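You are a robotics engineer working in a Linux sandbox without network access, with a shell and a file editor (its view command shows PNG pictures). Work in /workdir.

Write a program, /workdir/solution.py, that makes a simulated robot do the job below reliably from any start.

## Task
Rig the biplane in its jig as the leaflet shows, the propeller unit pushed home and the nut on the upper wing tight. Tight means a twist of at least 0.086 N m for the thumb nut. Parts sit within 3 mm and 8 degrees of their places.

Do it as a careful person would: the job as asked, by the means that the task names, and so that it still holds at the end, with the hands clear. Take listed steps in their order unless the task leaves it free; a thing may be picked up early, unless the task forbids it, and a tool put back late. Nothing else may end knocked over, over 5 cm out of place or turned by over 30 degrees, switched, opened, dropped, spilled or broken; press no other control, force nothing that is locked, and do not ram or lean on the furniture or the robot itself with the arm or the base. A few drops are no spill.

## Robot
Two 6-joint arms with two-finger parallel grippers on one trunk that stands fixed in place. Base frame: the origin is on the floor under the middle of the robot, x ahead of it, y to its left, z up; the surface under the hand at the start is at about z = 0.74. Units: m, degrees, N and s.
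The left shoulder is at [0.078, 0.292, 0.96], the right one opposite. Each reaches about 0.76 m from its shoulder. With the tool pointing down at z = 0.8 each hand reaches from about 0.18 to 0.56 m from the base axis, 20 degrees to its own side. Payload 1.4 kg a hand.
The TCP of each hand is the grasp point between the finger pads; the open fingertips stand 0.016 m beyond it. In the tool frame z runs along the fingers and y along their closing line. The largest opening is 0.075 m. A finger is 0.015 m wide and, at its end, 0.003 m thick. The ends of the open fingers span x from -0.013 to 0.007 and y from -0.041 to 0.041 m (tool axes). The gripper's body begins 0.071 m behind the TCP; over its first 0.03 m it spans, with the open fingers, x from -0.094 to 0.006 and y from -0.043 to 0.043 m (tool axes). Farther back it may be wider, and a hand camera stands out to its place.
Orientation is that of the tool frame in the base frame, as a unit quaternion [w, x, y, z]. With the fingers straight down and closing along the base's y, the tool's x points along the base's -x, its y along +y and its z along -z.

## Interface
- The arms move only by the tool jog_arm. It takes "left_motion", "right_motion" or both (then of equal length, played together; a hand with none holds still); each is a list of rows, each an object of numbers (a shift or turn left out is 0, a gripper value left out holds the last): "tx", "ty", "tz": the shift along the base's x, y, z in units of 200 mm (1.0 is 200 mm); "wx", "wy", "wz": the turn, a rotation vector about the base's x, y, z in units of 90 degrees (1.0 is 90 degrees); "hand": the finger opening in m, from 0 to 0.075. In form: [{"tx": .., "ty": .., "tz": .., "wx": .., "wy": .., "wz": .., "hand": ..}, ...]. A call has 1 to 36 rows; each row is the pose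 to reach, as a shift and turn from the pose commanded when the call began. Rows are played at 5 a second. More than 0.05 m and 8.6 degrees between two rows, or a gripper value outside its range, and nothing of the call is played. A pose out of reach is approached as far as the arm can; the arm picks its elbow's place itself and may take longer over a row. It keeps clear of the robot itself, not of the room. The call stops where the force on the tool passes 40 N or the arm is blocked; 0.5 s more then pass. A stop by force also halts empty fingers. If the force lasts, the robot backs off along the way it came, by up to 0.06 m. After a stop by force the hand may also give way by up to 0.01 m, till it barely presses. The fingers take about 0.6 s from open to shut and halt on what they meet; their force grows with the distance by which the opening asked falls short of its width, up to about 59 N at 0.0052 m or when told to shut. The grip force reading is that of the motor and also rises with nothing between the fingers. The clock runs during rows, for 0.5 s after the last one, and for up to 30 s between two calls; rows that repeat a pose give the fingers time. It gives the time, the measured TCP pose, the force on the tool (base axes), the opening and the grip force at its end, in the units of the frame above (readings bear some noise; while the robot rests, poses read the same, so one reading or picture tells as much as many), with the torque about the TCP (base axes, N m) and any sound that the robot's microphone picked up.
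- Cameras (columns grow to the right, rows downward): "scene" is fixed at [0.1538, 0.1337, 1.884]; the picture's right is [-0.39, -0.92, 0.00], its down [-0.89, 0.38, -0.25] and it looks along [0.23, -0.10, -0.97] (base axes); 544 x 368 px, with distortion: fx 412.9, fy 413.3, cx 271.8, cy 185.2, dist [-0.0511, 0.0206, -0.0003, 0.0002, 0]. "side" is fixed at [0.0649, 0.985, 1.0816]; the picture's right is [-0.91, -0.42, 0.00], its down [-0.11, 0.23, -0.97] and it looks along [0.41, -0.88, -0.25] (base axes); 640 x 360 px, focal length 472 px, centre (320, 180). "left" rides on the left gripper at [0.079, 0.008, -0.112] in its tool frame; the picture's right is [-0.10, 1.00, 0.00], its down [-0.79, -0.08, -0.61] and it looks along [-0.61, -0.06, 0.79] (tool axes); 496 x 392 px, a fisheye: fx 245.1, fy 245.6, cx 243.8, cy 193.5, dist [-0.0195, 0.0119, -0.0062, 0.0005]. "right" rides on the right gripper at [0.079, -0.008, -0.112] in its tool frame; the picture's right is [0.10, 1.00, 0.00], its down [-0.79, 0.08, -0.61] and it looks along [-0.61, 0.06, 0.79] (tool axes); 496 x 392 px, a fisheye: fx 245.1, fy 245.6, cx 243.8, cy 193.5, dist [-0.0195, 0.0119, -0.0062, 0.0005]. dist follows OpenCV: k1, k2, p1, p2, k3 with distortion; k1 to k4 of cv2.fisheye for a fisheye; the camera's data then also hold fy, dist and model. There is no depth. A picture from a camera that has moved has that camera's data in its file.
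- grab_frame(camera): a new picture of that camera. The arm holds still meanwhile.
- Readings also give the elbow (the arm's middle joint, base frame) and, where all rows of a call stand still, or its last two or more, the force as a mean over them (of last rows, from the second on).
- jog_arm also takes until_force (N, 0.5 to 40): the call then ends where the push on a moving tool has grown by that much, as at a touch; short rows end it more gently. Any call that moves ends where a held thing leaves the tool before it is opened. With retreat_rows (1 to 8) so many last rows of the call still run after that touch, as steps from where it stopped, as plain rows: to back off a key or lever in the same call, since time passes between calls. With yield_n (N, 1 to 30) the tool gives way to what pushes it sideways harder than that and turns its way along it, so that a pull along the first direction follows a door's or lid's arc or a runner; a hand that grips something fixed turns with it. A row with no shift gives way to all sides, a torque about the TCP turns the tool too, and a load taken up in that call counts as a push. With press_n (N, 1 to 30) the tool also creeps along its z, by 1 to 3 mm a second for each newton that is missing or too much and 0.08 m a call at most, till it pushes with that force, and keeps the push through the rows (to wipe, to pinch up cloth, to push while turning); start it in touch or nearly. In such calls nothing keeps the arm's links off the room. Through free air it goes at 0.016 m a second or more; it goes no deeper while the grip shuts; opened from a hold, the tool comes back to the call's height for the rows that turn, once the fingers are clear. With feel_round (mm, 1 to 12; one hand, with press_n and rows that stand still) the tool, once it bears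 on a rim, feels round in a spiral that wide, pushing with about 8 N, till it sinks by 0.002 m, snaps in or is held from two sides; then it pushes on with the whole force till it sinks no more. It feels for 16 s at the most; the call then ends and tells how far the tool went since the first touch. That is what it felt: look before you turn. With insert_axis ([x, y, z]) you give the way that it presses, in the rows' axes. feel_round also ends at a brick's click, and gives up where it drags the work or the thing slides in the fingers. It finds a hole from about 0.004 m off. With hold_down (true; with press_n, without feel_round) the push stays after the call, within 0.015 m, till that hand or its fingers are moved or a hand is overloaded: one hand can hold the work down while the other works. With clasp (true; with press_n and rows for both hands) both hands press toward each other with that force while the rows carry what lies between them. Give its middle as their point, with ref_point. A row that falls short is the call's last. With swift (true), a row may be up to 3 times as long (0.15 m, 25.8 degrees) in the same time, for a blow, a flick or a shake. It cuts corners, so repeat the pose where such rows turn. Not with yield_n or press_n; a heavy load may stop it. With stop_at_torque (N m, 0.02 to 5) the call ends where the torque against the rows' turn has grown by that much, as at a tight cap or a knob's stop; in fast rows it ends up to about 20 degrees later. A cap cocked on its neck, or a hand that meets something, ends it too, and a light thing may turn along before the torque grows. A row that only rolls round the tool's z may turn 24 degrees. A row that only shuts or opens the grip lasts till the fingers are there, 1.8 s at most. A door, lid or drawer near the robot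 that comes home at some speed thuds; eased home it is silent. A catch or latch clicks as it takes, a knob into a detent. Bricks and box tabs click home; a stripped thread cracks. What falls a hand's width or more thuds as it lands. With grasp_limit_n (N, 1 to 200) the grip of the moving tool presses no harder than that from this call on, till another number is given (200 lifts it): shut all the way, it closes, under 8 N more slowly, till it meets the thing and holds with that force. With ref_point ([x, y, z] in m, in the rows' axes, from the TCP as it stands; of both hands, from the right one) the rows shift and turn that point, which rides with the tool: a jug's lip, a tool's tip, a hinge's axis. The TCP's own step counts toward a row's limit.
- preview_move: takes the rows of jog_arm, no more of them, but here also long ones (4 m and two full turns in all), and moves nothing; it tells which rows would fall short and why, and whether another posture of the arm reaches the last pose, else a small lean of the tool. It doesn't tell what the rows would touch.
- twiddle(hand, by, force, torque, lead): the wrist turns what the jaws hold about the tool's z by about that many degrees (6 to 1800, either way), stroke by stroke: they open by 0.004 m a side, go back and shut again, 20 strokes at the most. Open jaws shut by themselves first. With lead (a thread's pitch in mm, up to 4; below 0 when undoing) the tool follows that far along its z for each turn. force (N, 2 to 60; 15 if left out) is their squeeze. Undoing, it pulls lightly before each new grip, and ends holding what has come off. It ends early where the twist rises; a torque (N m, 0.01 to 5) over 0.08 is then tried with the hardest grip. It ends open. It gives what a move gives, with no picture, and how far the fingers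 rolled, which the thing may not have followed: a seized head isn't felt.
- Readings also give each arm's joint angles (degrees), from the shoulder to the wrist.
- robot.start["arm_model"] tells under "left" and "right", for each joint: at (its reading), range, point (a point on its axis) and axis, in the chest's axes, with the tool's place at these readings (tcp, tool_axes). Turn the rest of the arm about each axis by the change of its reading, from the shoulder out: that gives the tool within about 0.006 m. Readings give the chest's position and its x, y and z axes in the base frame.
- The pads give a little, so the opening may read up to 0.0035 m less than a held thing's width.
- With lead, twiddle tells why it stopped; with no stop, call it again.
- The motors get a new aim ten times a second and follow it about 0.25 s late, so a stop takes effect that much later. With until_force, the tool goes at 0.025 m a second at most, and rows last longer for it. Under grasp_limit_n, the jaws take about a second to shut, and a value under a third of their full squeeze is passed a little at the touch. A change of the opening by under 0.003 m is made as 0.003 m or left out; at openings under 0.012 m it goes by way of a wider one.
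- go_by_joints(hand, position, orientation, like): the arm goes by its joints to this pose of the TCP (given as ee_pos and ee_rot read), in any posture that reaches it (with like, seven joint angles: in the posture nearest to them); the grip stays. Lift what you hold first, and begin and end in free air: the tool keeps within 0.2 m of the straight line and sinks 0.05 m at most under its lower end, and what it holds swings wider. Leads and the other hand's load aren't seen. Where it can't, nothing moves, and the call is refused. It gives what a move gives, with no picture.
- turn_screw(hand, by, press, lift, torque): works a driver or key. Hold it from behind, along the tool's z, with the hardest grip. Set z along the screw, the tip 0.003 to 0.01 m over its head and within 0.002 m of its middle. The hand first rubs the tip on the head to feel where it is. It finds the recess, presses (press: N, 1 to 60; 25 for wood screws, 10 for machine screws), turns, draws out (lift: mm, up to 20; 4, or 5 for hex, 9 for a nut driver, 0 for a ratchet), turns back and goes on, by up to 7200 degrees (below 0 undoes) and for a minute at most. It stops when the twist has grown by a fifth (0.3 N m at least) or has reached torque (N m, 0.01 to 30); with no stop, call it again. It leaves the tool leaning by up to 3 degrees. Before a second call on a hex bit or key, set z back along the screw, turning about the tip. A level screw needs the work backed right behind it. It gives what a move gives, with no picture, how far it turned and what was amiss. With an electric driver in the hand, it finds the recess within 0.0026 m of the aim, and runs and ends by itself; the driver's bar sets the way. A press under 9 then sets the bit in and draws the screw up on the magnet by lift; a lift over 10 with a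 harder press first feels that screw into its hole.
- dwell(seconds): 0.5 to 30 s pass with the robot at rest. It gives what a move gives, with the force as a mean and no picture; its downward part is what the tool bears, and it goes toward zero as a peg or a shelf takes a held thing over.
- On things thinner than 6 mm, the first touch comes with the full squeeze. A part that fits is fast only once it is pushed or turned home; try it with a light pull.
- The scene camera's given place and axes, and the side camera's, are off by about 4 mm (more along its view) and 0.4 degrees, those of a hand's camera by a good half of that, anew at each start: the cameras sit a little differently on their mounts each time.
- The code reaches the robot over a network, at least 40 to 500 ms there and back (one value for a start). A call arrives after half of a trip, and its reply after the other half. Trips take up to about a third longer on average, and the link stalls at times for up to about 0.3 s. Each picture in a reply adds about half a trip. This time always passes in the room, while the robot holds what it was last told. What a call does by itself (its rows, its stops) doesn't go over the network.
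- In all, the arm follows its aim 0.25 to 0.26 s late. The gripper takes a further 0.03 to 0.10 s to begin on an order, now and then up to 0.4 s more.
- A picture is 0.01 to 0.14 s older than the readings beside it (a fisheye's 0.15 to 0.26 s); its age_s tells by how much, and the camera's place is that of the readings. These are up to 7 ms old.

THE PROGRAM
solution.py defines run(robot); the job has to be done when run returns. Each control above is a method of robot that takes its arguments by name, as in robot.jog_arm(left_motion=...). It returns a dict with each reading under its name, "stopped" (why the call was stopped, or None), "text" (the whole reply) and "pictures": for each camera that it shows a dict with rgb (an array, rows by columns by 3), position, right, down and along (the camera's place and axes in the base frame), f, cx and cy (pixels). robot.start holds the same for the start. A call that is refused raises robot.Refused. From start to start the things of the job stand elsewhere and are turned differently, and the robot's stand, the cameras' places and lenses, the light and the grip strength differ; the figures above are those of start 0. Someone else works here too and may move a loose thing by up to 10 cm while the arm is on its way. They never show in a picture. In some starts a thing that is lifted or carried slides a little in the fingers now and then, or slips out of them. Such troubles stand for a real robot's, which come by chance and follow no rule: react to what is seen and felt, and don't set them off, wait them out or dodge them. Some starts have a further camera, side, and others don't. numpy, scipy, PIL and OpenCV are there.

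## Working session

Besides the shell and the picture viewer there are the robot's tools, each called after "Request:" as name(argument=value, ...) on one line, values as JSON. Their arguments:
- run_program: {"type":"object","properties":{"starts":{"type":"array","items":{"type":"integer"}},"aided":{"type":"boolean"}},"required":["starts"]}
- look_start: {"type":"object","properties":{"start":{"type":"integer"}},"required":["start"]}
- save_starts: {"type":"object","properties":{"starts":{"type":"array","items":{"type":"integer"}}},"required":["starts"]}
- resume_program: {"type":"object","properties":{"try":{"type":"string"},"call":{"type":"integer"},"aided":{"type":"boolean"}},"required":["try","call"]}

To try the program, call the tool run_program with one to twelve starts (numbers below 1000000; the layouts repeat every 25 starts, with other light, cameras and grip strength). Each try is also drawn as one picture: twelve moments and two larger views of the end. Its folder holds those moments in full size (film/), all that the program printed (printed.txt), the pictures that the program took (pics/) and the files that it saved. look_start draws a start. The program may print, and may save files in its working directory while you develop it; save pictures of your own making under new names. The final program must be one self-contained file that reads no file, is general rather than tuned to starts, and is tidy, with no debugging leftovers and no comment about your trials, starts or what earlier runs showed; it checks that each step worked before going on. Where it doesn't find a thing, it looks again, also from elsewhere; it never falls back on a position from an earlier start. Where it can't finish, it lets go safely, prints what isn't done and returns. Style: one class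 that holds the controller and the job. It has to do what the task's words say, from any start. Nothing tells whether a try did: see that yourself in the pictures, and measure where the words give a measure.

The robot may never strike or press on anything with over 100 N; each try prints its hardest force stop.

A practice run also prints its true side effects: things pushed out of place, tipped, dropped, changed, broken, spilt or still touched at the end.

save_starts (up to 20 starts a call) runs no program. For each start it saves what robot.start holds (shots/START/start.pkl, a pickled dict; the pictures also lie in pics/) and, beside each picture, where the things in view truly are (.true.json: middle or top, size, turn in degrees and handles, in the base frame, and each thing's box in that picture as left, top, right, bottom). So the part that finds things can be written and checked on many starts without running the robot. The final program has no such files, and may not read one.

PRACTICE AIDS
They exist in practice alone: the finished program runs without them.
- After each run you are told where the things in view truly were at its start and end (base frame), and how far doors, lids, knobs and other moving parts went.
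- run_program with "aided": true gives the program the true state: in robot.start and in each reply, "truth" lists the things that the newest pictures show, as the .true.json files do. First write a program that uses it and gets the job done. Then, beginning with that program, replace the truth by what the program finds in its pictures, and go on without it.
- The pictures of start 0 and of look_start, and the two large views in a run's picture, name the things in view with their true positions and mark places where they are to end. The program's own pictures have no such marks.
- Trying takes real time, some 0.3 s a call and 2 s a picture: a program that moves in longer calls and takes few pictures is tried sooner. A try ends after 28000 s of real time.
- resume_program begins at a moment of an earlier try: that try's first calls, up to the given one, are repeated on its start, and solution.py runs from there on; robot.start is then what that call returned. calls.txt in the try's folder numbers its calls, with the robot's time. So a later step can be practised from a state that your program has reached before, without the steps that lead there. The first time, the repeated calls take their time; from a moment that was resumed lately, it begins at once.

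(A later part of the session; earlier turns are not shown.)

```bash
cd /workdir && cat src/f_move.py src/d_kit.py; sed -n 222,227p src/g_hold.py
```

```text
    # ---- moving

    def terrain(self, *without, extra=()):
        """The height map of the room, the fixtures and the parts that lie still."""
        room = [box(-100, 135, -480, 480, 0, 905, "grey"), box(-100, 1020, -920, 920, 0, 600, "grey")]
        bodies = [(build(room), pose())]
        if "bench" in self.present:
            (x0, y0, _), (x1, _, _) = self.shapes["bench"].corners.min(0) / MM, self.shapes["bench"].corners.max(0) / MM
            beyond = [box(x1 + 20, x1 + 300, -900, 900, 0, 900, "grey"), box(x0 - 100, x1, y0 - 600, y0 - 25, 0, 30, "grey"),
                      box(x1 - 190, x1, y0 - 600, y0 - 50, 0, 300, "grey")]
            bodies.append((build(beyond), self.where("bench")))
        bodies += [(self.shapes[name], self.where(name)) for name in self.present if name not in self.riders(*without, *filter(None, self.held()))]
        return height_map(bodies + list(extra))

    def skins(self, hand, frames, width, load=True):
        """The skin points of an arm at many postures, piece by piece, the coarsest first, with their spacing."""
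        for piece in sorted(self.pieces, key=lambda piece: -piece.shape.spacing):
            yield piece, frames[..., piece.link, :, :] @ pose(np.multiply.outer(piece.jaw * width / 2, Y))
        name = self.arms[hand].load
        if name and load:
            yield Bag(link=6, jaw=0, shape=self.shapes[name]), frames[..., 6, :, :] @ inverse(self.where(hand + " tool")) @ self.where(name)

    def fits(self, hand, q, terrain, margin, width=None, load=True, floor=None):
        """Which postures keep a margin from the terrain to the sides and, unless given a floor margin, below."""
        width = self.arms[hand].width if width is None else width
        good = joint_room(q) > 0
        index = np.flatnonzero(good)
        frames, alive = self.frames(hand, q[index]), np.ones(len(index), bool)
        for piece, places in self.skins(hand, frames, np.broadcast_to(width, len(q))[index], load):
            if piece.link > 1 and alive.any():
                spacing, points = piece.shape.spacing, apply(places[alive], piece.shape.skin)
                below = (margin if floor is None else floor) + 0.25 * max(spacing - 5 * MM, 0)
                alive[alive] = (points[..., 2] - height_at(terrain, points, margin + 0.45 * spacing)).min(1) > below
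        good[index] = alive
        return good

    def apart(self, hand, q, gap=0.025, other_q=None, width=None):
        """Which postures keep a gap from the other arm."""
        other, good = OTHER[hand], np.ones(len(q), bool)
        skins = self.skins(other, self.frames(other, other_q), np.array(self.arms[other].width))
        tree = cKDTree(np.vstack([apply(place, piece.shape.skin) for piece, place in skins]))
        for piece, places in self.skins(hand, self.frames(hand, q), np.full(len(q), self.arms[hand].width if width is None else width)):
            shape, need = piece.shape, gap + 0.3 * piece.shape.spacing
            close = np.flatnonzero(good & (tree.query(apply(places, shape.middle))[0] < shape.radius + need))
            if len(close):
                points = apply(places[close], shape.skin[::max(1, int((0.012 / shape.spacing)**2))])
                good[close] = tree.query(points, distance_upper_bound=need)[0].min(1) >= need
        return good

    def send(self, hand, targets, opening=None, **options):
        """Plays commanded joint angles as rows.  Gives whether all were played."""
        arm, tools = self.arms[hand], []
        arm.opening = arm.opening if opening is None else opening
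        for target in np.clip(targets, JOINT_LOW - 2.5 * DEG, JOINT_HIGH + 2.5 * DEG):
            ends = links(arm.base, np.array([tools[-1] if tools else arm.command, target]))[:, 6]
            step = difference(*ends)
            count = int(max(norm(step[:3]) / 0.046, norm(step[3:]) / (8 * DEG))) + 1
            tools += list(np.linspace(tools[-1] if tools else arm.command, target, count + 1)[1:])
        for first in range(0, len(tools), 36):
            batch = np.array(tools[first:first + 36])
            origin, rows = links(arm.base, arm.command)[6], []
            for tool in links(arm.base, batch)[:, 6]:
                row = difference(tool, origin) / six(200, 90)
                rows.append(dict(zip(("tx", "ty", "tz", "wx", "wy", "wz"), map(float, row)), hand=float(arm.opening)))
            reply = self.robot.jog_arm(**{hand + "_motion": rows}, **options)
            self.note(reply)
            arm.command = batch[-1]
            halted = reply["stopped"] or "out of reach" in reply["text"]
            if halted:
                self.resume(hand, arm.q)
            self.check_loads()
            if halted:
                return False
        return True

    def check_loads(self):
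        """Notices when jaws have lost their part, and expects that to lie below them."""
        for arm in self.arms.values():
            if arm.load and arm.width < 0.6 * arm.grip.width:
                name, place, terrain = arm.load, self.where(arm.load), self.terrain()
                points = apply(place, self.shapes[name].skin)
                place[2, 3] -= max((points[:, 2] - np.maximum(height_at(terrain, points), TABLE)).min(), 0)
                arm.load = None
                self.put(name, place, six(3, 7))
                raise RuntimeError(f"the {name} slipped out of the fingers")

    def resume(self, hand, q):
        """Goes to a posture by an absolute order, so that the commanded pose is known again."""
        arm = self.arms[hand]
        tool = links(arm.base, q)[6]
        like = np.insert(q / DEG * JOINT_SIGNS[hand] + [0, 0, 90, 0, 90, 0], 2, 0)
        turn = np.roll(Rotation.from_matrix(tool[:3, :3]).as_quat(), 1)
        try:
            self.note(self.robot.go_by_joints(hand=hand, position=tool[:3, 3].tolist(), orientation=turn.tolist(), like=like.tolist()))
            arm.command = q
        except self.robot.Refused:
            arm.command = arm.q

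    def glide(self, hand, path, pace=1.0, learn=True):
        """Goes through postures, leading each joint by its friction, and comes to rest without a push left."""
        arm, rows = self.arms[hand], []
        path = np.vstack([arm.q, path])
        tools = links(arm.base, path)[:, 6]
        lengths = [max(norm(step[:3]) / 0.036, norm(step[3:]) / (6 * DEG), np.abs(b - a).max() / (6 * DEG))
                   for step, a, b in zip(map(difference, tools[1:], tools[:-1]), path[:-1], path[1:])]
        marks = np.r_[0, np.cumsum(lengths) + 1e-9 * np.arange(1, len(path))]
        count = int(1.35 * marks[-1] / pace) + 2
        times = np.linspace(0, 1, count + 1)
        times = marks[-1] * (times - 0.3 * np.sin(2 * np.pi * times) / np.pi)
        goals = np.stack([np.interp(times, marks, joint) for joint in path.T], 1)
        ahead = np.clip(np.diff(goals, axis=0) / np.diff(times)[:, None] * min(marks[-1], 1) / (0.3 * DEG), -1, 1)
        rows = goals[1:] + arm.bias + ahead * arm.band
        done = self.send(hand, list(rows) + [rows[-1]] * 2 + [path[-1] + arm.bias])
        if done and learn:
            self.learn_friction(hand, path[-1], ahead[-1] * (np.abs(path[-1] - path[-2]) > 1 * DEG))
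        return done

    def learn_friction(self, hand, goal, ways):
        """Corrects the leads by how far the joints that ran these ways fell short of a goal."""
        arm = self.arms[hand]
        short = np.clip(goal - arm.q, -1 * DEG, 1 * DEG) * (np.abs(ways) > 0.99)
        arm.bias = arm.bias + 0.2 * short
        arm.band = np.clip(arm.band + 0.2 * short * ways, 0.5 * DEAD_BAND, 2 * DEAD_BAND)

    def route_is_free(self, hand, path, terrain, margin, care):
        """Whether a path of postures is free, with a margin that narrows toward its two ends, the more with less care."""
        q = np.vstack([np.linspace(a, b, int(np.abs(b - a).max() / (1.2 * DEG)) + 2) for a, b in zip(path[:-1], path[1:])])
        tools = self.frames(hand, q)[:, 6]
        ends = np.min([norm(tools[:, :3, 3] - end[:3, 3]) + 0.05 * norm(rotvec(tools @ inverse(end))) for end in tools[[0, -1]]], 0)
        zones = np.digitize(ends, (0.008 / care, 0.022, 0.036, 0.052))
        margins = {4: (margin, 0.02), 3: (0.008, 0.016), 2: (0.005, 0.012), 1: (0.002, 0.012 * care)}
        return (all(self.fits(hand, q[zones == zone], terrain, side * care).all() for zone, (side, _) in margins.items())
                and all(self.apart(hand, q[zones == zone][::2], gap * care).all() for zone, (_, gap) in margins.items()))

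    def set_jaws(self, hand, opening):
        """Opens or shuts empty jaws, after drawing back to where they have room.  Gives whether that could be done."""
        arm, tool, terrain = self.arms[hand], self.where(hand + " tool"), self.terrain()
        if abs(opening - arm.opening) < 1 * MM:
            return True
        widths = np.linspace(arm.width, opening, 8)
        for up, back in ((0, 0), (0.02, 0.01), (0, 0.04), (0.05, 0.02), (0.03, 0.08), (0.1, 0.03)):
            q = np.tile(self.reach(hand, pose(up * Z) @ tool @ pose(-back * Z)), (8, 1))
            if self.fits(hand, q, terrain, 6 * MM, widths).all() and self.apart(hand, q, 0.012, width=widths).all():
                if up + back == 0 or self.travel(hand, q[0]):
                    return self.send(hand, [arm.command] * 3, opening)
        return self.park(hand) and self.send(hand, [arm.command] * 3, opening)

    def travel(self, hand, goal, opening=None):
        """Goes to a posture by a free way, with the jaws set first if an opening is given.  Gives whether it got there."""
        if opening is not None and not self.set_jaws(hand, opening):
            return False
        terrain = self.terrain()
        start, margin = self.arms[hand].q, 0.012 + min(2 * self.doubt(hand + " tool"), 0.03)
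        back, home = np.array([0, -1, 0.2, 0.8, 0, 0]), PARKED * [np.sign(self.arms[hand].base[1, 3]), 1, 1, 1, 1, 1]
        for care, attempt in itertools.product((1, 0.5), range(70)):
            vias = []
            if attempt:
                wild = min(attempt / 30, 1.5) * (attempt > 4)
                for end in (start, goal):
                    via = end + back * DEG * (5 * attempt if attempt <= 4 else self.rng.uniform(4, 30)) + self.rng.normal(size=6) * 8 * DEG * wild
                    vias.append(np.clip(via, JOINT_LOW + 0.02, JOINT_HIGH - 0.02))
                if attempt > 20 and attempt % 2:
                    vias.insert(1, np.r_[np.mean(vias, 0)[0], home[1:4], np.mean(vias, 0)[4:]] + self.rng.normal(size=6) * 8 * DEG)
            if self.route_is_free(hand, [start] + vias + [goal], terrain, margin, care):
                return self.glide(hand, vias + [goal])
        return False

    def park(self, hand):
        home = PARKED * [np.sign(self.arms[hand].base[1, 3]), 1, 1, 1, 1, 1]
        return norm(self.arms[hand].q - home) < 0.1 or self.travel(hand, home)

    def clear(self, hand):
        """Gets the other arm out of a hand's way, if need be after this one."""
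        return self.park(OTHER[hand]) or self.park(hand) and self.park(OTHER[hand])

    def viewpoints(self, hand, target, names, reference="jig", distances=(0.13, 0.22)):
        """Free postures for a hand's camera to look at a point, those first that would tell most about some things."""
        n, arm, terrain = 2500, self.arms[hand], self.terrain()
        offset = target - arm.base[:3, 3]
        turns = (turned(Z, np.arctan2(offset[1], offset[0])) @ turned(Y, self.rng.uniform(10, 120, n) * DEG)
                 @ turned(Z, self.rng.uniform(-70, 70, n) * DEG) @ turned(X, self.rng.uniform(-115, 115, n) * DEG) @ FLANGE)
        rays = unit(np.c_[self.rng.uniform(-0.45, 0.45, n), self.rng.uniform(-0.65, -0.15, n), np.ones(n)])
        local = apply(self.nodes[hand].anchor, rays * self.rng.uniform(*distances, n)[:, None])
        turns[:, :3, 3] = target - (turns[:, :3, :3] @ local[..., None])[..., 0]
        q = self.reach(hand, turns)
        q = q[joint_room(q) > 4 * DEG][:900]
        q = q[self.fits(hand, q, terrain, 0.014 + min(2 * self.doubt(hand + " tool"), 0.03))][:150]
        q = q[self.apart(hand, q, 0.04)][:30]
        return q[np.argsort(self.doubts_from(hand, q, target, names, reference) * (1 + 0.04 * norm(q - arm.q)))]

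    def doubts_from(self, hand, postures, target, names, reference):
        """The doubt about some things near a point that would be left after a look from each posture."""
        nearby = [name for name in self.present if name in names + [reference]
                  or name not in ("bench", "leaflet") and norm(self.middle(name) - target) < 0.2]
        arm, doubts = self.arms[hand], []
        here, state, covariance = arm.q, self.state, self.covariance
        for posture in postures:
            self.state, self.covariance, arm.q = state.copy(), covariance.copy(), here
            self.assume(hand, posture)
            learnt = self.forecast(hand, nearby)
            doubts.append(sum(self.doubt(name, reference, learnt) for name in names))
        self.state, self.covariance, arm.q = state, covariance, here
        return np.array(doubts)

    def forecast(self, camera, names):
        """The covariance that a picture of these things would leave."""
        edges = self.edges_of(camera, names, 10)
        if not len(edges.depth):
            return self.covariance
        rows = self.edge_rows(camera, edges)[2]
        weighted = rows.T * np.minimum(edges.contrast / 0.5, 1)**2 / self.edge_noise(camera, edges)
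        return np.linalg.solve(np.eye(len(self.state)) + self.covariance @ weighted @ rows, self.covariance)

    def view(self, hand, target, names, **options):
        """Brings a hand's camera to a good place for a look at a point.  Gives whether it got there."""
        if self.arms[hand].load is None:
            self.set_jaws(hand, OPEN)
        return any(self.travel(hand, q) for q in self.viewpoints(hand, target, names, **options)[:4])

# --------------------------------------------------------------------- kit

# Where the things are laid out, in mm from the jig, and how loosely (mm, degrees).
FIXTURES = dict(
    jig=(jig, (0, 0, 0), 8, 1), bench=(bench, (0, 0, 0), 8, 1), rack=(rack, (-70, 305, 0), 8, 1), stand=(stand, (13, -215, 0), 8, 1),
    tray=(tray, (72, -365, 0), 8, 1), leaflet=(leaflet, (245, -20, 0), 25, 3))


def site(centre, spread, yaw, width, slant=0, cost=0, count=2, roll=0):
    """Where a part can be gripped (mm), how the closing line is turned from y, and how far it may slant about y (degrees)."""
    return centre, spread, yaw, count, width, slant, cost, roll


def part(model, paint, ups, sites, symmetry=(Z, 1, False), slack=0, holder=None, home=None):
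    """A part: the ways it lies, its grips, its symmetry (axis, count, whether it flips), the tilt that it shrugs off, its holder."""
    return Bag(model=model, paint=paint, ups=ups, sites=sites, symmetry=symmetry, slack=slack, holder=holder, home=home)


def seat(on, at, depth, keys, way=-Z, slack=0, play=0.35, rest=0.8, seesaw=None):
    """A part's seat: on what and where it is, how deep the way in goes, the points that have to meet their mates, the tilt
    that it bears, how well they have to be lined up, how far short of home it may be let go (mm) and, if a push there tips
    the plane, the pivot and two corners of each patch that then rises."""
    return Bag(on=on, at=np.array(at) * MM, depth=depth * MM, keys=np.array(keys) * MM, way=way, slack=slack, play=play * MM,
               rest=rest * MM, seesaw=seesaw and np.array(seesaw) * MM)


WING_SITES = [site((0, 0, 2), (0, 85, 0), 90, 52, 12)] * 3 + [site((0, 0, 3.3), (0, 85, 0), 90, 52, cost=1)]
STRUT_SITES = [site((0, 0, 42), (3, 0, 12), 0, 3)] * 2 + [site((0, 0, 35), (0, 3, 9), 90, 12, cost=3)]
PARTS = {
    "lower wing": part(lower_wing, "red", [Z, -Z], WING_SITES, holder="rack", home=(0, 0, 14.8)),
    "fuselage": part(fuselage, "blue", [(-0.26, 0, 0.97), (-0.17, 0, 0.98), Z, (0, 0.94, 0.3), (0, -0.94, 0.3)],
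                     [site((-5, 0, 18), (40, 0, 6), 0, 26)] * 3 + [site((97, 0, 18), (22, 0, 3), 0, 15.6, cost=2)], slack=12),
    "tailplane": part(tailplane, "red", [Z, -Z], [site((0.5, 0, 1.5), (0, 32, 0), 90, 37.5, 18)] * 3 + [site((0, 0, 3.3), (0, 16, 0), 90, 38, cost=1)],
                      holder="rack", home=(162, 0, 14.8)),
    "fin": part(fin, "cream", [Y, -Y], [site((4, 0, 35), (7, 0, 9), 0, 3)] * 2 + [site((5, 0, 27), (0, 3, 5), 90, 28.5, 13, 3)],
                holder="tray", home=(0, -36, 5)),
    "propeller": part(propeller, "orange", [Z, -Z], [site((-10, 0, 1), (4, 0, 5), 0, 22)], (X, 2, False), 12),
    "pylon": part(pylon, "birch", [Z, Y, X], [site((0, 0, 11), (10, 0, 7), 0, 12), site((0, 0, 11), (0, 3, 7), 90, 34, cost=1)], (Z, 2, True), 14),
    "left strut": part(strut, "walnut", [Y], STRUT_SITES, (Z, 2, False), holder="tray", home=(0, 36, 5)),
    "right strut": part(strut, "walnut", [Y], STRUT_SITES, (Z, 2, False), holder="tray", home=(0, 0, 5)),
    "upper wing": part(upper_wing, "cream", [Z, -Z], WING_SITES, holder="rack", home=(82, 0, 14.8)),
    "nut": part(nut, "yellow", [Z, Y, -Z], [site((0, 0, 8.2), (0, 0, 3), 0, 19.6, count=120)] * 3 + [site((0, 0, 6.4), (2, 2, 0), 0, 12.8, 0, 1, 120, 90)],
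                (Z, 120, False), 25),
}
TAIL_SEESAW = [(80, 0, 10), (-48, -3, 28), (38, 3, 28)]
DECKS = [(-42, -6, 32), (-30, 6, 32), (26, -6, 32), (38, 6, 32)]
SEATS = {
    "lower wing": seat("jig", (0, 0, 44.8), 7.8, [(-12, -55, 0), (-12, 55, 0)]),
    "fuselage": seat("lower wing", (0, 0, 4), 5, [(-26, 0, -5), (60, 0, 5)]),
    "tailplane": seat("fuselage", (116, 0, 24.4), 4, [(-13, 0, 0), (13, 0, 0)], slack=3, seesaw=TAIL_SEESAW),
    "fin": seat("fuselage", (116, 0, 15.2), 12, [(-6, 0, 0), (6, 0, 0)], seesaw=TAIL_SEESAW),
    "propeller": seat("fuselage", (-57.9, 0, 13), 14, [(14, -6, 0), (14, 6, 0)], X, play=0.4, rest=3.5),
    "pylon": seat("fuselage", (-4, 0, 28), 35, [(-9, 0, 0), (9, 0, 0)]),
    "left strut": seat("lower wing", (-2, 96, 0), 11, [(-7, 0, 0), (7, 0, 0)], seesaw=[(-2, 60, 0), (-16, -130, 4), (16, -25, 4)] + DECKS),
    "right strut": seat("lower wing", (-2, -96, 0), 11, [(-7, 0, 0), (7, 0, 0)], seesaw=[(-2, -60, 0), (-16, 25, 4), (16, 70, 4)] + DECKS),
    "upper wing": seat("fuselage", (-4, 0, 50), 13, [(-9, 0, 0), (9, 0, 0), (0, -60, 0), (0, 60, 0)]),
    "nut": seat("fuselage", (-13, 0, 58.8), 4.2, [(0, 0, 0)]),
}
# The two parts that carry all others, and the parts that are locked in by a later one.
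PLANE = ("lower wing", "fuselage")
LOCKS = {"fuselage": "upper wing", "tailplane": "fin", "pylon": "upper wing", "left strut": "upper wing", "right strut": "upper wing", "upper wing": "nut"}
TABLE, OPEN, SQUEEZE = 0.74, 0.075, 30
SPINNER, PAD = -34 * MM * X, 8 * MM * Z
# The nut's seat is where its thread takes; from there it is turned down onto the wing.
THREAD, NUT_GRIP, NUT_OPENING, STROKE = 4.8 * MM, 5.8 * MM * Z, 0.032, 110 * DEG
PARKED = np.array([25, -25, 30, 80, 0, 0]) * DEG
DRIFT = np.array([0.08, 0.08, 0.1, 0.2, 0.2, 0.2]) * DEG


def mismatch(seen, expected):
    """How badly tones seen fit tones expected, allowing for light and shade."""
    miss = seen - expected
    return (norm(chroma(miss)) / (0.13 + 0.22 * norm(chroma(expected))))**2 + (miss.mean(-1) / 0.55)**2


        arm.load, arm.grip = name, Bag(width=arm.width, open=opening, end=end, tries=2 * carry.spot)
        self.put(name, tool @ pose(centre * (X + Z), askew) @ pose(-centre) @ held @ inverse(carry.twin), six(1, 2), hand + " tool")
        self.lift(hand)
        self.look(hand)
        return True
```

```bash
cd /workdir && for s in 27 28 31; do echo "== $s"; grep -E "TROUBLE|plan|take|put_down|STOP|SOUND|MARK|env|set_aside|Error|Trace" runs/040_start$s/log.txt | cut -c1-200 | head -40; done
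```

```text
== 27
[0] env {'OPENBLAS_NUM_THREADS': '1', 'OMP_NUM_THREADS': '1'} 1
[25] MARK stock clock 67.9 cpu 12 13:40:29
[27] plan fuselage right spot 2.9 lean 7 6 at [27.64  0.   16.49] 6.3s
[38] take fuselage True width 25.4 force 27.9 off plan [ 0.26  0.62  0.27 -0.85  1.87 -0.9 ]
[46] put_down fuselage True [-103.08 -202.24   29.78  -94.39   13.98   -0.44]
[49] plan fuselage right  0.3 lean 3 9 at [ 7.07  0.   18.99] 1.4s
[56] plan propeller right  2.5 lean 36 36 at [-9.95  0.   -3.14] 2.8s
[62] plan pylon right  2.0 lean 24 72 at [8.23 0.   7.9 ] 2.2s
[64] plan nut right spot 51.7 lean 27 34 at [0.   0.   5.47] 4.7s
[75] take nut True width 17.8 force 26.9 off plan [ -1.22   2.28  -1.71 -15.76  -6.09  -1.43]
[75] put_down nut False [-100.97  -73.94   38.46 -166.07    4.57 -179.33]
[75] set_aside nut
[75] TROUBLE there is no room to put the nut down
[75] MARK trouble clock 172.6 cpu 37 13:42:01
[75] set_aside nut
[75] TROUBLE there is no room to put the nut down
[75] MARK trouble clock 172.6 cpu 37 13:42:01
[75] set_aside nut
[75] TROUBLE there is no room to put the nut down
[75] MARK trouble clock 172.6 cpu 37 13:42:01
[75] set_aside nut
[75] TROUBLE there is no room to put the nut down
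[75] MARK trouble clock 172.6 cpu 37 13:42:01
[75] set_aside nut
[75] TROUBLE there is no room to put the nut down
[75] MARK trouble clock 172.6 cpu 37 13:42:01
[75] set_aside nut
[77] MARK end clock 182.1 cpu 37 13:42:09
== 28
[0] env {'OPENBLAS_NUM_THREADS': '1', 'OMP_NUM_THREADS': '1'} 1
[26] MARK stock clock 74.7 cpu 13 13:40:34
[28] plan fuselage left spot 2.7 lean 17 8 at [11.09  0.   17.59] 4.5s
[40] take fuselage True width 25.4 force 27.7 off plan [ 0.38 -0.41 -0.72  1.    1.16 -0.1 ]
[46] put_down fuselage True [-129.76 -222.53   37.7   -81.18   15.34    0.  ]
[47] SOUND ['heard: thud']
[78] TROUBLE the fuselage wasn't found
[78] MARK trouble clock 234.2 cpu 30 13:42:40
[104] TROUBLE the fuselage wasn't found
[104] MARK trouble clock 332.3 cpu 38 13:43:51
[130] TROUBLE the fuselage wasn't found
[130] MARK trouble clock 422.8 cpu 47 13:45:01
[156] TROUBLE the fuselage wasn't found
[156] MARK trouble clock 513.6 cpu 56 13:46:11
[184] TROUBLE the fuselage wasn't found
[184] MARK trouble clock 614.5 cpu 65 13:47:27
[185] MARK end clock 620.7 cpu 65 13:47:31
== 31
[0] env {'OPENBLAS_NUM_THREADS': '1', 'OMP_NUM_THREADS': '1'} 1
[25] MARK stock clock 73.2 cpu 12 13:40:33
[27] plan fuselage right spot 2.8 lean 12 6 at [-34.7    0.    16.83] 4.0s
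[42] take fuselage True width 25.6 force 28.6 off plan [-0.9   0.75 -0.71  0.38  0.07 -0.67]
[47] SOUND ['heard: thud']
[49] put_down fuselage True [-136.43  -37.86   36.47   71.9    15.62    0.56]
[79] TROUBLE the fuselage wasn't found
[79] MARK trouble clock 246.4 cpu 30 13:42:49
[106] TROUBLE the fuselage wasn't found
[106] MARK trouble clock 349.8 cpu 38 13:44:02
[134] TROUBLE the fuselage wasn't found
[134] MARK trouble clock 454.0 cpu 47 13:45:20
[160] TROUBLE the fuselage wasn't found
[160] MARK trouble clock 560.9 cpu 55 13:46:34
[186] TROUBLE the fuselage wasn't found
[186] MARK trouble clock 655.0 cpu 64 13:47:45
[187] MARK end clock 662.0 cpu 64 13:47:48
```

```bash
cd /workdir && cat src/z_dev.py; ls runs/040_start28 runs/040_start28/film; sed -n 1,60p tools/sn.py
```

```text
# ======================================================= development harness
import os, pickle, time, traceback, json
np.set_printoptions(precision=2, suppress=True, linewidth=200)
SHORT = {"lower wing": "LW", "upper wing": "UW", "left strut": "LS", "right strut": "RS"}
KEEP_OUT = ("robot", "shapes", "pieces")


def log(*a):
    with open("log.txt", "a") as f:
        print("[%d]" % Spy.calls, *a, file=f)


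def ypr(m):
    return Rotation.from_matrix(m[:3, :3]).as_euler("ZYX", degrees=True)


def mmdeg(v):
    return np.r_[v[:3] / MM, v[3:] / DEG]


class Spy:
    calls = 0

    def __init__(s, robot):
        s._r, s.start, s.Refused, s.last = robot, robot.start, robot.Refused, robot.start

    def __getattr__(s, k):
        f = getattr(s._r, k)

        def call(**kw):
            Spy.calls += 1
            try:
                reply = f(**kw)
            except s.Refused as e:
                log("REFUSED", k, str(e)[:300])
                raise
            if k != "grab_frame":
                s.last = reply
            if "sound" in reply["text"].lower() or "heard" in reply["text"].lower():
                log("SOUND", [line for line in reply["text"].split("\n") if "sound" in line.lower() or "heard" in line.lower()])
            if reply.get("stopped") or "out of reach" in reply["text"]:
                log("STOP", k, reply["stopped"] or "out of reach")
            with open("replies.pkl", "ab") as g:
                pickle.dump((Spy.calls, k, kw, {a: b for a, b in reply.items() if a != "pictures"}), g)
            return reply
        return call


class Dev(Rigger):
    def memory(self):
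        return {k: v for k, v in vars(self).items() if k not in KEEP_OUT}

    def snap(self, shot):
        os.makedirs("snaps", exist_ok=True)
        light = Bag(**{**vars(shot), "image": shot.image.astype(np.uint8)})
        memory = {**self.memory(), "covariance": self.covariance.astype(np.float32)}
        pickle.dump((memory, light), open("snaps/%04d.pkl" % shot.call, "wb"))

    def shoot(self, camera):
        shot = super().shoot(camera)
        shot.call = Spy.calls
        self.snap(shot)
        return shot

    def look(self, camera, *a, **k):
        t = time.process_time()
        shot = super().look(camera, *a, **k)
        self.snap(shot)
        log("look", camera, "q %.2f" % (shot.quality or 0), " ".join("%s %d/%.2f" % (SHORT.get(n, n[:3]), s.count, s.fit) for n, s in shot.seen.items() if s.count > 3 and (n in PARTS or n == "jig")))
        return shot

    def search(self, shot, name, *a, **k):
        found = super().search(shot, name, *a, **k)
        log("search", name, shot.camera, found, *((self.relative(name),) if found else ()))
        self.snap(shot)
        return found

    def settle(self, hand, goal, tolerance):
        c = Spy.calls
        done = super().settle(hand, goal, tolerance)
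        log("settle", hand, done, mmdeg(difference(goal, self.where(hand + " tool"))), "in %d" % (Spy.calls - c))
        return done

    def travel(self, hand, goal, *a):
        t = time.process_time()
        done = super().travel(hand, goal, *a)
        if not done or time.process_time() - t > 3:
            log("travel", hand, done, goal / DEG, "%.1fs" % (time.process_time() - t))
        return done

    def nudge(self, hand, step):
        q = self.arms[hand].q
        super().nudge(hand, step)
        log("      nudge", step / DEG, "got", (self.arms[hand].q - q) / DEG)

    def refit(self, shot, name):
        before, place = shot.seen[name].fit, self.where(name)
        super().refit(shot, name)
        if shot.seen[name].fit != before:
            log("refit", name, "%.2f -> %.2f" % (before, shot.seen[name].fit), mmdeg(difference(self.where(name), place)))

    def show(self, name, tag=""):
        log("   ", tag, "gaps", (self.gaps(name) / MM).ravel(), "rot", rotvec(inverse(self.seat_of(name)) @ self.where(name)) / DEG, "doubt %.2f" % (self.doubt(name, SEATS[name].on) / MM))

    def plan(self, name, *a, **k):
        t = time.process_time()
        p = super().plan(name, *a, **k)
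        if p is None:
            log("plan", name, "NONE")
        else:
            log("plan", name, HANDS[p.hand], "spot" * p.spot, "%.1f" % p.total, "lean %.0f %.0f" % tuple(np.degrees(np.arccos(-(m @ p.tool)[2, 2])) for m in (p.start, p.end)),
                "at", p.centre / MM, "%.1fs" % (time.process_time() - t))
        return p

    def take(self, name, carry):
        done = super().take(name, carry)
        hand = HANDS[carry.hand]
        log("take", name, done, "width %.1f" % (self.arms[hand].width / MM), "force", self.robot.last[hand + "_finger_force"],
            "off plan", mmdeg(difference(self.where(name) @ carry.twin @ carry.tool, self.where(hand + " tool"))))
        return done

    def inspect(self, name):
        found = super().inspect(name)
        log("inspect", name, found, *((self.relative(name), "doubt %.1f" % (self.doubt(name) / MM)) if found else ()))
        return found

    def put_down(self, hand):
        name = self.arms[hand].load
        done = super().put_down(hand)
        log("put_down", name, done, self.relative(name))
        return done

    def set_aside(self, hand):
        log("set_aside", self.arms[hand].load)
        return super().set_aside(hand)

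    def relative(self, name, reference="jig"):
        m = inverse(self.where(reference)) @ self.where(name)
        return np.r_[m[:3, 3] / MM, ypr(m)]

    def checkpoint(self, label):
        os.makedirs("marks", exist_ok=True)
        pickle.dump(self.memory(), open("marks/%04d.pkl" % Spy.calls, "wb"))
        log("MARK", label, "clock", self.robot.last.get("clock"), "cpu %.0f" % time.process_time(), time.strftime("%H:%M:%S"))


def make(robot, cls):
    robot = Spy(robot)
    if os.path.exists("/workdir/resume.txt"):
        folder, call = open("/workdir/resume.txt").read().split()
        Spy.calls = int(call)
        robot.start = pickle.load(open("/workdir/runs/%s/start.pkl" % folder, "rb"))
        pickle.dump(robot.start, open("start.pkl", "wb"))
        r = cls(robot)
        vars(r).update(pickle.load(open("/workdir/runs/%s/marks/%04d.pkl" % (folder, int(call)), "rb")))
        return r, True
    pickle.dump(robot.start, open("start.pkl", "wb"))
    return cls(robot), False


def single_thread():
    import ctypes
    cv2.setNumThreads(1)
        lib = ctypes.CDLL(path)
        for name in ("openblas_set_num_threads", "openblas_set_num_threads64_", "scipy_openblas_set_num_threads64_", "scipy_openblas_set_num_threads"):
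            if hasattr(lib, name):
                getattr(lib, name)(1)


def run(robot):
    single_thread()
    r, resumed = make(robot, globals().get("Trial", Dev))
    try:
        r.work() if not hasattr(r, "trial") else r.trial(resumed)
    except Exception:
        log(traceback.format_exc())
        print(traceback.format_exc()[-100:])
    r.checkpoint("end")
runs/040_start28:
calls.txt
film
film.png
log.txt
marks
pics
printed.txt
replies.pkl
snaps
solution.py
start.pkl

runs/040_start28/film:
00_0s.png
01_24s.png
02_70s.png
03_99s.png
04_128s.png
05_162s.png
06_227s.png
07_276s.png
08_338s.png
09_429s.png
10_520s.png
11_621s.png
"""sn.py run cols scale call[:name[:half_mm]]... -> v/a.png ; 'all' for every snapshot; suffix ! = no dots"""
import sys; sys.path.insert(0,'/workdir/lib')
from dbg import *
import os; os.path.exists('/workdir/v/a.png') and os.remove('/workdir/v/a.png')
run,cols,scale=sys.argv[1],int(sys.argv[2]),float(sys.argv[3]); items=sys.argv[4:]
if items==['all']: items=list(map(str,snaps(run)))
ims=[]
for it in items:
    dots=not it.endswith('!'); a=it.rstrip('!').split(':'); r,shot=load(run,a[0])
    if len(a)==1: ims.append(draw(r,shot,scale,text='%s %s'%(a[0],shot.camera),dots=dots))
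    else:
        nm=a[1].replace('_',' '); off=np.array(eval(a[3]))*MM if len(a)>3 else None
        p=apply(r.where(nm),off) if off is not None else r.where(nm)[:3,3] if nm.endswith('tool') else r.middle(nm)
        ims.append(around(r,shot,p,float(a[2])*MM if len(a)>2 else .05,int(400*scale),text='%s %s'%(a[0],shot.camera),dots=dots))
cv2.imwrite('/workdir/v/a.png',tile(ims,cols))
```

```bash
cd /workdir && cat src/e_sense.py
```

```text
class Rigger:
    """The controller of both arms and the job."""

    def __init__(self, robot):
        self.robot, self.rng = robot, np.random.default_rng(0)
        self.nodes, self.state, self.covariance = {}, np.zeros(0), np.zeros((0, 0))
        self.shapes = {name: build(entry[0]()) for name, entry in FIXTURES.items()}
        self.shapes.update({name: build(part.model(), 5) for name, part in PARTS.items()})
        self.pieces = [Bag(link=link, jaw=jaw, shape=build(solids, spacing)) for link, jaw, spacing, solids in robot_pieces()]
        self.present, self.fitted, self.unsure, self.arms = [], [], set(), {}
        self.surveyed = self.tight = False
        start = robot.start
        self.lenses = {camera: lens_of(start["pictures"][camera]) for camera in HANDS + ("scene",)}
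        self.add_node("scene", None, camera_pose(start["pictures"]["scene"]), six((5, 5, 10), 0.5))
        for hand in HANDS:
            shoulder = np.add(start["chest position"], start["arm_model"][hand]["point"][0] * (X + Y))
            self.add_node(hand + " base", None, pose(shoulder), six(12, 1))
            errors = self.add_states(np.r_[np.array([1, 1.5, 1.5, 3, 3, 3, 0.01, 0.05, 0.1, 0.3, 0.4, 0.4]) * DEG, DRIFT])
            self.state[errors][6:12] = np.array([0, 0.05, 0.1, 0.6, 0.7, 0.5]) * DEG
            self.arms[hand] = Bag(base=pose(shoulder), errors=errors, q=None, command=None, width=OPEN, opening=OPEN, load=None,
                                  grip=None, bias=np.zeros(6), band=DEAD_BAND.copy(), pulses=np.array([PULSE, PULSE]))
            mount = inverse(self.read_pose(start, hand)) @ camera_pose(start["pictures"][hand])
            self.add_node(hand, hand + " tool", mount, six(1.8, 0.22))
        self.note(start)
        for name in self.shapes:
            self.add_node(name, None, pose(), six(1, 1))

    # ---- what is believed

    def add_states(self, sigmas):
        span = slice(len(self.state), len(self.state) + len(sigmas))
        self.state = np.r_[self.state, 0 * sigmas]
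        self.covariance = np.pad(self.covariance, (0, len(sigmas)))
        self.covariance[span, span] = np.diag(sigmas**2)
        return span

    def learn(self, before, rows, misses, weights):
        """A step of the filter's iterated update.  Gives the covariance that it would leave."""
        weighted = rows.T * weights
        learnt = np.linalg.solve(np.eye(len(before)) + self.covariance @ weighted @ rows, self.covariance)
        self.state = before + learnt @ weighted @ (misses + rows @ (self.state - before))
        return (learnt + learnt.T) / 2

    def add_node(self, name, parent, anchor, sigmas):
        self.nodes[name] = Bag(parent=parent, anchor=anchor, span=self.add_states(sigmas))

    def put(self, name, place, sigmas, parent=None):
        """Starts anew with the belief that a thing is at a pose, lying still or riding with a parent."""
        node = self.nodes[name]
        node.parent, node.anchor = parent, place if parent is None else inverse(self.where(parent)) @ place
        self.state[node.span], self.covariance[node.span], self.covariance[:, node.span] = 0, 0, 0
        self.loosen(name, sigmas)
        if name not in self.present:
            self.present.append(name)

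    def loosen(self, name, sigmas):
        """Allows for a thing having shifted and turned about its middle, or about the pads that hold it."""
        node = self.nodes[name]
        middle = node.anchor[:3, :3] @ self.shapes[name].middle if name in self.shapes else np.zeros(3)
        root = lever(node.anchor[:3, 3] - PAD if name in self.held() else -middle) * sigmas
        self.covariance[node.span, node.span] += root @ root.T

    def forget(self, name):
        if name in self.present:
            self.present.remove(name)

    def held(self):
        return [arm.load for arm in self.arms.values()]

    def riders(self, *names):
        """Some things and all that is fitted on them."""
        on_top = [other for other in self.fitted if self.nodes[other].parent in names]
        return list(names) + (self.riders(*on_top) if on_top else [])

    def flex(self, hand, q):
        """How far the links truly are from the motors' angles."""
        offset, sag, drift = self.state[self.arms[hand].errors].reshape(3, 6)
        return offset + drift + sag * weight_torques(links(np.eye(4), q + offset))

    def frames(self, hand, q=None):
        q = self.arms[hand].q if q is None else q
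        return links(self.where(hand + " base"), q + self.flex(hand, q))

    def reach(self, hand, tools):
        """The motors' angles that truly bring the tool to poses."""
        q = joints_for(self.where(hand + " base"), tools)
        return q - self.flex(hand, q - self.state[self.arms[hand].errors][:6])

    def where(self, name):
        if name.endswith(" tool"):
            return self.frames(name.split()[0])[6]
        node = self.nodes[name]
        own = shifted(node.anchor, self.state[node.span])
        return own if node.parent is None else self.where(node.parent) @ own

    def slopes(self, name):
        """How a thing shifts and turns about the origin with the filter's state."""
        if name is None:
            return np.zeros((6, len(self.state)))
        if name.endswith(" tool"):
            hand = name.split()[0]
            frames, out = self.frames(hand), self.slopes(hand + " base")
            twists = screws(frames)
            out[:, self.arms[hand].errors] = np.hstack([twists, twists * weight_torques(frames), twists])
            return out
        node = self.nodes[name]
        out, axes = self.slopes(node.parent), np.eye(3) if node.parent is None else self.where(node.parent)[:3, :3]
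        out[:, node.span] = lever(-self.where(name)[:3, 3]) @ np.kron(np.eye(2), axes)
        return out

    def middle(self, name):
        return apply(self.where(name), self.shapes[name].middle)

    def doubt(self, name, reference="jig", covariance=None):
        """By how much a thing or a tool may be off from where it is believed to be beside another."""
        point, radius = (self.middle(name), self.shapes[name].radius) if name in self.shapes else (self.where(name)[:3, 3], 0.03)
        slopes = np.r_[1, 1, 1, [0.6 * radius] * 3][:, None] * (lever(point) @ (self.slopes(name) - self.slopes(reference)))
        return np.sqrt(np.trace(slopes @ (self.covariance if covariance is None else covariance) @ slopes.T))

    @staticmethod
    def read_pose(reply, hand):
        return pose(reply[hand + "_ee_pos"], Rotation.from_quat(np.roll(reply[hand + "_ee_rot"], -1)).as_rotvec())

    def note(self, reply):
        """Takes in the readings of a reply."""
        for hand, arm in self.arms.items():
            q = (np.delete(reply[hand + "_joint angles"], 2) - [0, 0, 90, 0, 90, 0]) * JOINT_SIGNS[hand] * DEG
            frames, weights = links(arm.base, q), 1 / six(0.1, 0.05)
            system = np.vstack([weights[:, None] * (lever(frames[6, :3, 3]) @ screws(frames)), np.eye(6) / (0.035 * DEG)])
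            misses = np.r_[weights * difference(self.read_pose(reply, hand), frames[6]), np.zeros(6)]
            self.assume(hand, q + np.linalg.lstsq(system, misses, rcond=None)[0])
            arm.width = reply[hand + "_gripper_width"]

    def assume(self, hand, q):
        """Has the arm at these angles; what was learnt about its last posture fades with the way."""
        arm = self.arms[hand]
        way = 0 if arm.q is None else norm(q - arm.q)
        arm.q, drift = q, slice(arm.errors.stop - 6, arm.errors.stop)
        kept = np.exp(-way / 0.8 - 0.1 * min(way / (0.1 * DEG), 1)**2)
        self.state[drift] *= kept
        self.covariance[drift] *= kept
        self.covariance[:, drift] *= kept
        self.covariance[drift, drift] += np.diag(DRIFT**2) * (1 - kept**2)
        self.loosen(hand + " base", six(0.3, 0) * np.sqrt(way))

    def jolt(self, hand, size):
        """Allows for an arm having given way."""
        drift = slice(self.arms[hand].errors.stop - 6, self.arms[hand].errors.stop)
        self.covariance[drift, drift] += np.diag(size * DRIFT)**2

    # ---- seeing

    def arm_bodies(self, hand):
        frames, half = self.frames(hand), self.arms[hand].width / 2
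        return [(piece.shape, frames[piece.link] @ pose(piece.jaw * half * Y)) for piece in self.pieces]

    def bodies(self):
        """The shapes and poses of all that is known, and which of them have no edges to rely on."""
        bodies = [(self.shapes[name], self.where(name)) for name in self.present] + self.arm_bodies("left") + self.arm_bodies("right")
        return bodies, [i for i in range(len(bodies)) if i >= len(self.present) or self.present[i] == "leaflet"]

    def edges_of(self, camera, names, spacing):
        bodies, vague = self.bodies()
        wanted = [self.present.index(name) for name in names]
        return outline(bodies, wanted, self.lenses[camera], self.where(camera), spacing, [i for i in vague if i not in wanted])

    def edge_rows(self, camera, edges):
        """The edge points' pixels as now believed, and how they move along their normals with the state."""
        groups = [(edges.body == i, self.present[i]) for i in np.unique(edges.body)]
        points = np.zeros_like(edges.point)
        for k, name in groups:
            points[k] = apply(self.where(name), edges.point[k])
        pixels, slopes = edge_slopes(self.lenses[camera], self.where(camera), points, edges.normal)
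        rows, eye = np.zeros((len(points), len(self.state))), self.slopes(camera)
        for k, name in groups:
            rows[k] = slopes[k] @ (self.slopes(name) - eye)
        return pixels, slopes, rows

    def edge_noise(self, camera, edges, sigma=0.5):
        return (sigma**2 + (0.3 * MM * self.lenses[camera].focal[0] / edges.depth)**2) / edges.weight

    def shoot(self, camera):
        """Takes a picture; again, with new readings, if the arm has crept on since the last ones."""
        for _ in range(3):
            picture, arm = self.robot.grab_frame(camera=camera)["pictures"][camera], self.arms.get(camera)
            if not arm or norm((links(arm.base, arm.q)[6] @ self.nodes[camera].anchor)[:3, 3] - picture["position"]) < 1.7 * MM:
                break
            self.note(self.robot.dwell(seconds=0.5))
        return Bag(camera=camera, lens=self.lenses[camera], image=picture["rgb"].astype(np.float32), tint=np.zeros(3), seen={})

    def render(self, shot, stride, name=None):
        """Pixels on a grid, all over the picture or round one thing, and what they are believed to show."""
        low, high = np.zeros(2), shot.lens.size
        if name:
            corners = project(shot.lens, apply(inverse(self.where(shot.camera)) @ self.where(name), self.shapes[name].corners))
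            low, high = np.clip([corners.min(0), corners.max(0) + 1], 0, high)
            stride = max(stride, int(np.sqrt(np.prod(high - low) / 3000)))
        pixels = np.stack(np.meshgrid(*(np.arange(int(a), int(b), stride) for a, b in zip(low, high))), -1)
        bodies, vague = self.bodies()
        hit = cast(bodies, self.where(shot.camera), rays_of(shot.lens, pixels.reshape(-1, 2)))
        hit.pixel, hit.grid, hit.area = pixels.reshape(-1, 2), pixels.shape[:2], stride**2
        hit.vague = np.isin(hit.body, vague) | ~in_picture(shot.lens, hit.pixel)
        hit.seen = tone(shot.image[hit.pixel[:, 1], hit.pixel[:, 0]]) - shot.tint
        return hit

    def balance(self, shot):
        """Finds the picture's brightness and colour cast."""
        hit = self.render(shot, 11)
        usable = (hit.body >= 0) & ~hit.vague
        if usable.sum() > 10:
            shot.tint = shot.tint + np.median(hit.seen[usable] - tone(hit.colour[usable]), 0)

    def fit(self, shot, names, least=0.3):
        """Fits things' edges to a picture and, if they fit well enough, learns from it.  Gives how well."""
        camera, before, covariance = shot.camera, self.state.copy(), self.covariance
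        scale = 1
        for _ in range(3):
            edges = self.edges_of(camera, names, 9)
            if len(edges.depth) < 6:
                break
            _, slopes, _ = self.edge_rows(camera, edges)
            relative = self.slopes(names[0]) - self.slopes(camera)
            loose = relative @ covariance @ relative.T
            spread = scale * np.sqrt(np.mean(((slopes @ loose) * slopes).sum(1)))
            if spread < 0.8:
                break
            step = best_step(match(shot.image, edges, int(min(3 * spread + 3, 48)), shot.tint), slopes, scale**2 * loose, self.rng)
            self.state = self.state + covariance @ relative.T @ np.linalg.solve(loose + 1e-12 * np.eye(6), step)
            if spread < 4:
                break
            scale *= 0.3
        for reach, sigmas in ((5, (2, 1.4, 1)), (3, (1, 0.7, 0.6))):
            edges = self.edges_of(camera, names, 5)
            if len(edges.depth) < 6:
                self.state = before
                return None
            match(shot.image, edges, reach, shot.tint)
            for sigma in sigmas:
                pixels, _, rows = self.edge_rows(camera, edges)
                miss, sure = choose(edges, ((pixels - edges.pixel) * edges.normal).sum(1), sigma)
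                learnt = self.learn(before, rows, miss, sure / self.edge_noise(camera, edges, sigma))
        counts = np.minimum(edges.contrast / 0.4, 1) * edges.weight
        for i in np.unique(edges.body):
            k = edges.body == i
            shot.seen[self.present[i]] = Bag(count=counts[k].sum(), fit=counts[k] @ sure[k] / (counts[k].sum() + 1e-9))
        quality = counts @ sure / (counts.sum() + 1)
        if quality >= least:
            self.covariance = learnt
        else:
            self.state = before
        return quality

    def find_fingers(self, shot):
        """Learns how a hand's camera sits from where it sees the rims of the fingers."""
        hand, before = shot.camera, self.state.copy()
        rims = np.array(FINGER_RIMS) * MM + self.arms[hand].width / 2 * Y
        rims = np.concatenate([rims, rims[:, ::-1] * [1, -1, 1]])
        points = apply(self.where(hand + " tool"), np.linspace(rims[:, :-1], rims[:, 1:], 9).reshape(9, -1, 3))
        middles = (points[1:] + points[:-1]).reshape(-1, 3) / 2
        sides = np.tile([tone(np.array(PAINTS["robot"])), [np.nan] * 3], (len(middles), 1, 1))
        for reach, sigma in ((9, 3), (6, 2), (4, 1.2), (3, 0.8)):
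            ways = np.diff(project(shot.lens, apply(inverse(self.where(hand)), points)), axis=0).reshape(-1, 2)
            normals = unit(ways)[:, ::-1] * [-1, 1]
            pixels, slopes = edge_slopes(shot.lens, self.where(hand), middles, normals)
            edges = match(shot.image, Bag(pixel=pixels, normal=normals, length=8 * norm(ways), sides=sides), reach, shot.tint)
            miss, sure = choose(edges, np.zeros(len(pixels)), sigma)
            learnt = self.learn(before, slopes @ (self.slopes(hand + " tool") - self.slopes(hand)), miss, sure / sigma**2)
        self.covariance = learnt

    def look(self, camera):
        """Takes a picture and learns from all the things that it shows."""
        shot = self.shoot(camera)
        self.balance(shot)
        parts = [name for name in self.present if name in PARTS]
        for name in parts:
            self.loosen(name, six(0.04, 0.03))
        doubts = {name: self.doubt(name) for name in self.present if name != "jig"}
        steady = ["jig"] + [name for name in doubts if doubts[name] < 1.5 * MM and name not in self.held() + ["leaflet"]]
        shot.quality = self.fit(shot, steady, 0.35)
        if shot.quality is not None and shot.quality < 0.35 and camera in HANDS:
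            self.jolt(camera, 3)
            shot.quality = self.fit(shot, steady)
        self.balance(shot)
        for name in sorted(doubts, key=lambda name: name in PARTS):
            if name not in steady:
                self.fit(shot, [name], 0.4)
        for name in parts:
            if name in shot.seen and shot.seen[name].count > 8:
                if shot.seen[name].fit < 0.35 or name in self.held():
                    self.refit(shot, name)
                if name in self.fitted and name != "nut" and not self.is_home(name, 0.5 * MM):
                    self.reseat(shot, name)
        self.unsure |= {name for name in parts if name in shot.seen and shot.seen[name].count > 12 and shot.seen[name].fit < 0.2}
        return shot

    def refit(self, shot, name):
        """Tries whether a part fits a picture clearly better if it is taken to have moved."""
        covariance, seen = self.covariance.copy(), shot.seen[name]
        least = max(1.25 * seen.fit, 0.55 if name in self.fitted and name not in PLANE else 0.38)
        sigmas = six((0.7, 0.3, 0.7), (1, 2, 1)) if name in self.held() else six(0.7, 1.5)
        for size in (1, 4.5)[:1 + (seen.fit < 0.35)]:
            self.loosen(name, size * sigmas)
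            if (self.fit(shot, [name], least) or 0) >= least:
                return
        self.covariance, shot.seen[name] = covariance, seen

    def reseat(self, shot, name):
        """Takes a part to be in its seat if that fits a picture as well as the present belief."""
        state, covariance, node, seen = self.state.copy(), self.covariance.copy(), Bag(**vars(self.nodes[name])), shot.seen[name]
        self.put(name, self.seat_of(name), six(0.4, 0.8), SEATS[name].on)
        if self.fit(shot, [name], 0) is None or shot.seen[name].fit < max(0.95 * seen.fit, 0.3):
            self.state, self.covariance, self.nodes[name], shot.seen[name] = state, covariance, node, seen
        log("reseat", name, "%.2f %.2f" % (seen.fit, shot.seen[name].fit), self.gaps(name).ravel() / MM)

    @staticmethod
    def sees(shot, name):
        """Whether a picture bears out that a thing is where it is believed to be."""
        return name in shot.seen and shot.seen[name].count > 5 and shot.seen[name].fit > 0.3

    def evidence(self, shot, name):
        """For each of a part's paints, how much better each pixel fits it than what lies behind; and that scene."""
        self.forget(name)
        behind = self.render(shot, 2)
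        expected = tone(behind.colour).reshape(behind.grid + (3,))
        seen = tone(cv2.blur(shot.image, (2, 2), anchor=(0, 0))[::2, ::2]) - shot.tint
        usual = np.nan_to_num([mismatch(seen, np.roll(expected, (i, j), (0, 1))) for i, j in ((0, 0), (1, 0), (-1, 0), (0, 1), (0, -1))], nan=3).min(0)
        usable = ~behind.vague.reshape(behind.grid)
        return {paint: np.clip(np.minimum(usual, 6) - np.minimum(mismatch(seen, tone(0.9 * np.array(PAINTS[paint]))), 6), -4, 4) * usable
                for paint in set(self.shapes[name].paints)}, behind

    def search(self, shot, name, near=None):
        """Looks for a loose part in a picture, anywhere on the bench or near a point.  Gives whether it was found."""
        shape, part, eye = self.shapes[name], PARTS[name], self.where(shot.camera)
        evidence, behind = self.evidence(shot, name)
        spots = apply(eye, rays_of(shot.lens, behind.pixel + 0.5) * behind.depth[:, None])
        odds = np.maximum(cv2.blur(evidence[part.paint], (2, 2)).ravel() - 0.8, 0)**2
        odds *= (norm(np.maximum(np.abs(spots - self.middle("bench")) - np.ptp(self.shapes["bench"].corners, axis=0) / 2, 0)) < 0.12)
        if near is not None:
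            odds *= norm(spots - near) < shape.radius + 0.06
        if odds.sum() < 4:
            return False
        terrain, some = self.terrain(), self.rng.permutation(len(shape.skin))[:120]
        points, paints = shape.skin[some], shape.skin_paints[some]

        def rest(places):
            world = apply(places, points)
            places[:, 2, 3] += (np.maximum(height_at(terrain, world), TABLE) - world[..., 2]).max(1)
            return places

        def merit(places):
            pixels = np.rint(project(shot.lens, apply(inverse(eye) @ places, points)) / 2 - 0.25).astype(int)
            u, v = np.clip(pixels, 0, np.array(behind.grid[::-1]) - 1).transpose(2, 0, 1)
            return sum(evidence[paint][v[:, paints == paint], u[:, paints == paint]].sum(1) for paint in set(paints))

        choices = []
        for up in part.ups:
            n = 2500
            places = turned(Z, self.rng.uniform(0, 2 * np.pi, n)) @ upright(up)
            spot, anchor = spots[self.rng.choice(len(odds), n, p=odds / odds.sum())], self.rng.choice(points[paints == part.paint], n)
            ray = eye[:3, 3] - spot
            for _ in range(2):
                held = (places @ np.c_[anchor, np.ones(n)][..., None])[:, :3, 0]
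                lift = np.clip(held[:, 2] - spot[:, 2], 0, 0.08) / ray[:, 2]
                places[:, :3, 3] += spot + lift[:, None] * ray - held
                places = rest(places)
            for size in (1, 0.6, 0.35, 0.2):
                elite = places[np.argsort(-merit(places))[:30]]
                steps = self.rng.normal(size=(360, 6)) * six((5, 5, 0), (5, 5, 12)) * size
                centred = shifted(np.repeat(elite, 12, 0) @ pose(shape.middle), steps) @ pose(-shape.middle)
                places = np.concatenate([elite, rest(centred)])
            choices.append(self.try_pose(shot, name, places[merit(places).argmax()], evidence))
        best = max(choices, key=lambda choice: choice.merit)
        self.forget(name)
        if best.merit > 0:
            self.put(name, best.place, six(1, 2))
            self.covariance[self.nodes[name].span, self.nodes[name].span] += best.covariance
        return best.merit > 0

    def try_pose(self, shot, name, place, evidence):
        """Fits a part from a guessed pose, leaving the beliefs about all else as they are, and rates it."""
        span, coarse = self.nodes[name].span, max(1, norm(place[:3, 3] - self.where(shot.camera)[:3, 3]) / 0.5)
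        self.put(name, place, six((3 * coarse, 3 * coarse, 1.5), (4, 4, 6)))
        state, covariance = self.state.copy(), self.covariance.copy()
        quality = self.fit(shot, [name], 0) or 0
        hit = self.render(shot, 1, name)
        own = (hit.body == self.present.index(name)) & in_picture(shot.lens, hit.pixel)
        paints, (u, v) = np.array(self.shapes[name].paints)[hit.face[own]], hit.pixel[own].T // 2
        total = sum(evidence[paint][v[paints == paint], u[paints == paint]].sum() for paint in set(paints))
        choice = Bag(place=self.where(name), covariance=self.covariance[span, span], merit=(total - 0.4 * own.sum()) * hit.area * quality)
        self.state, self.covariance = state, covariance
        return choice
```

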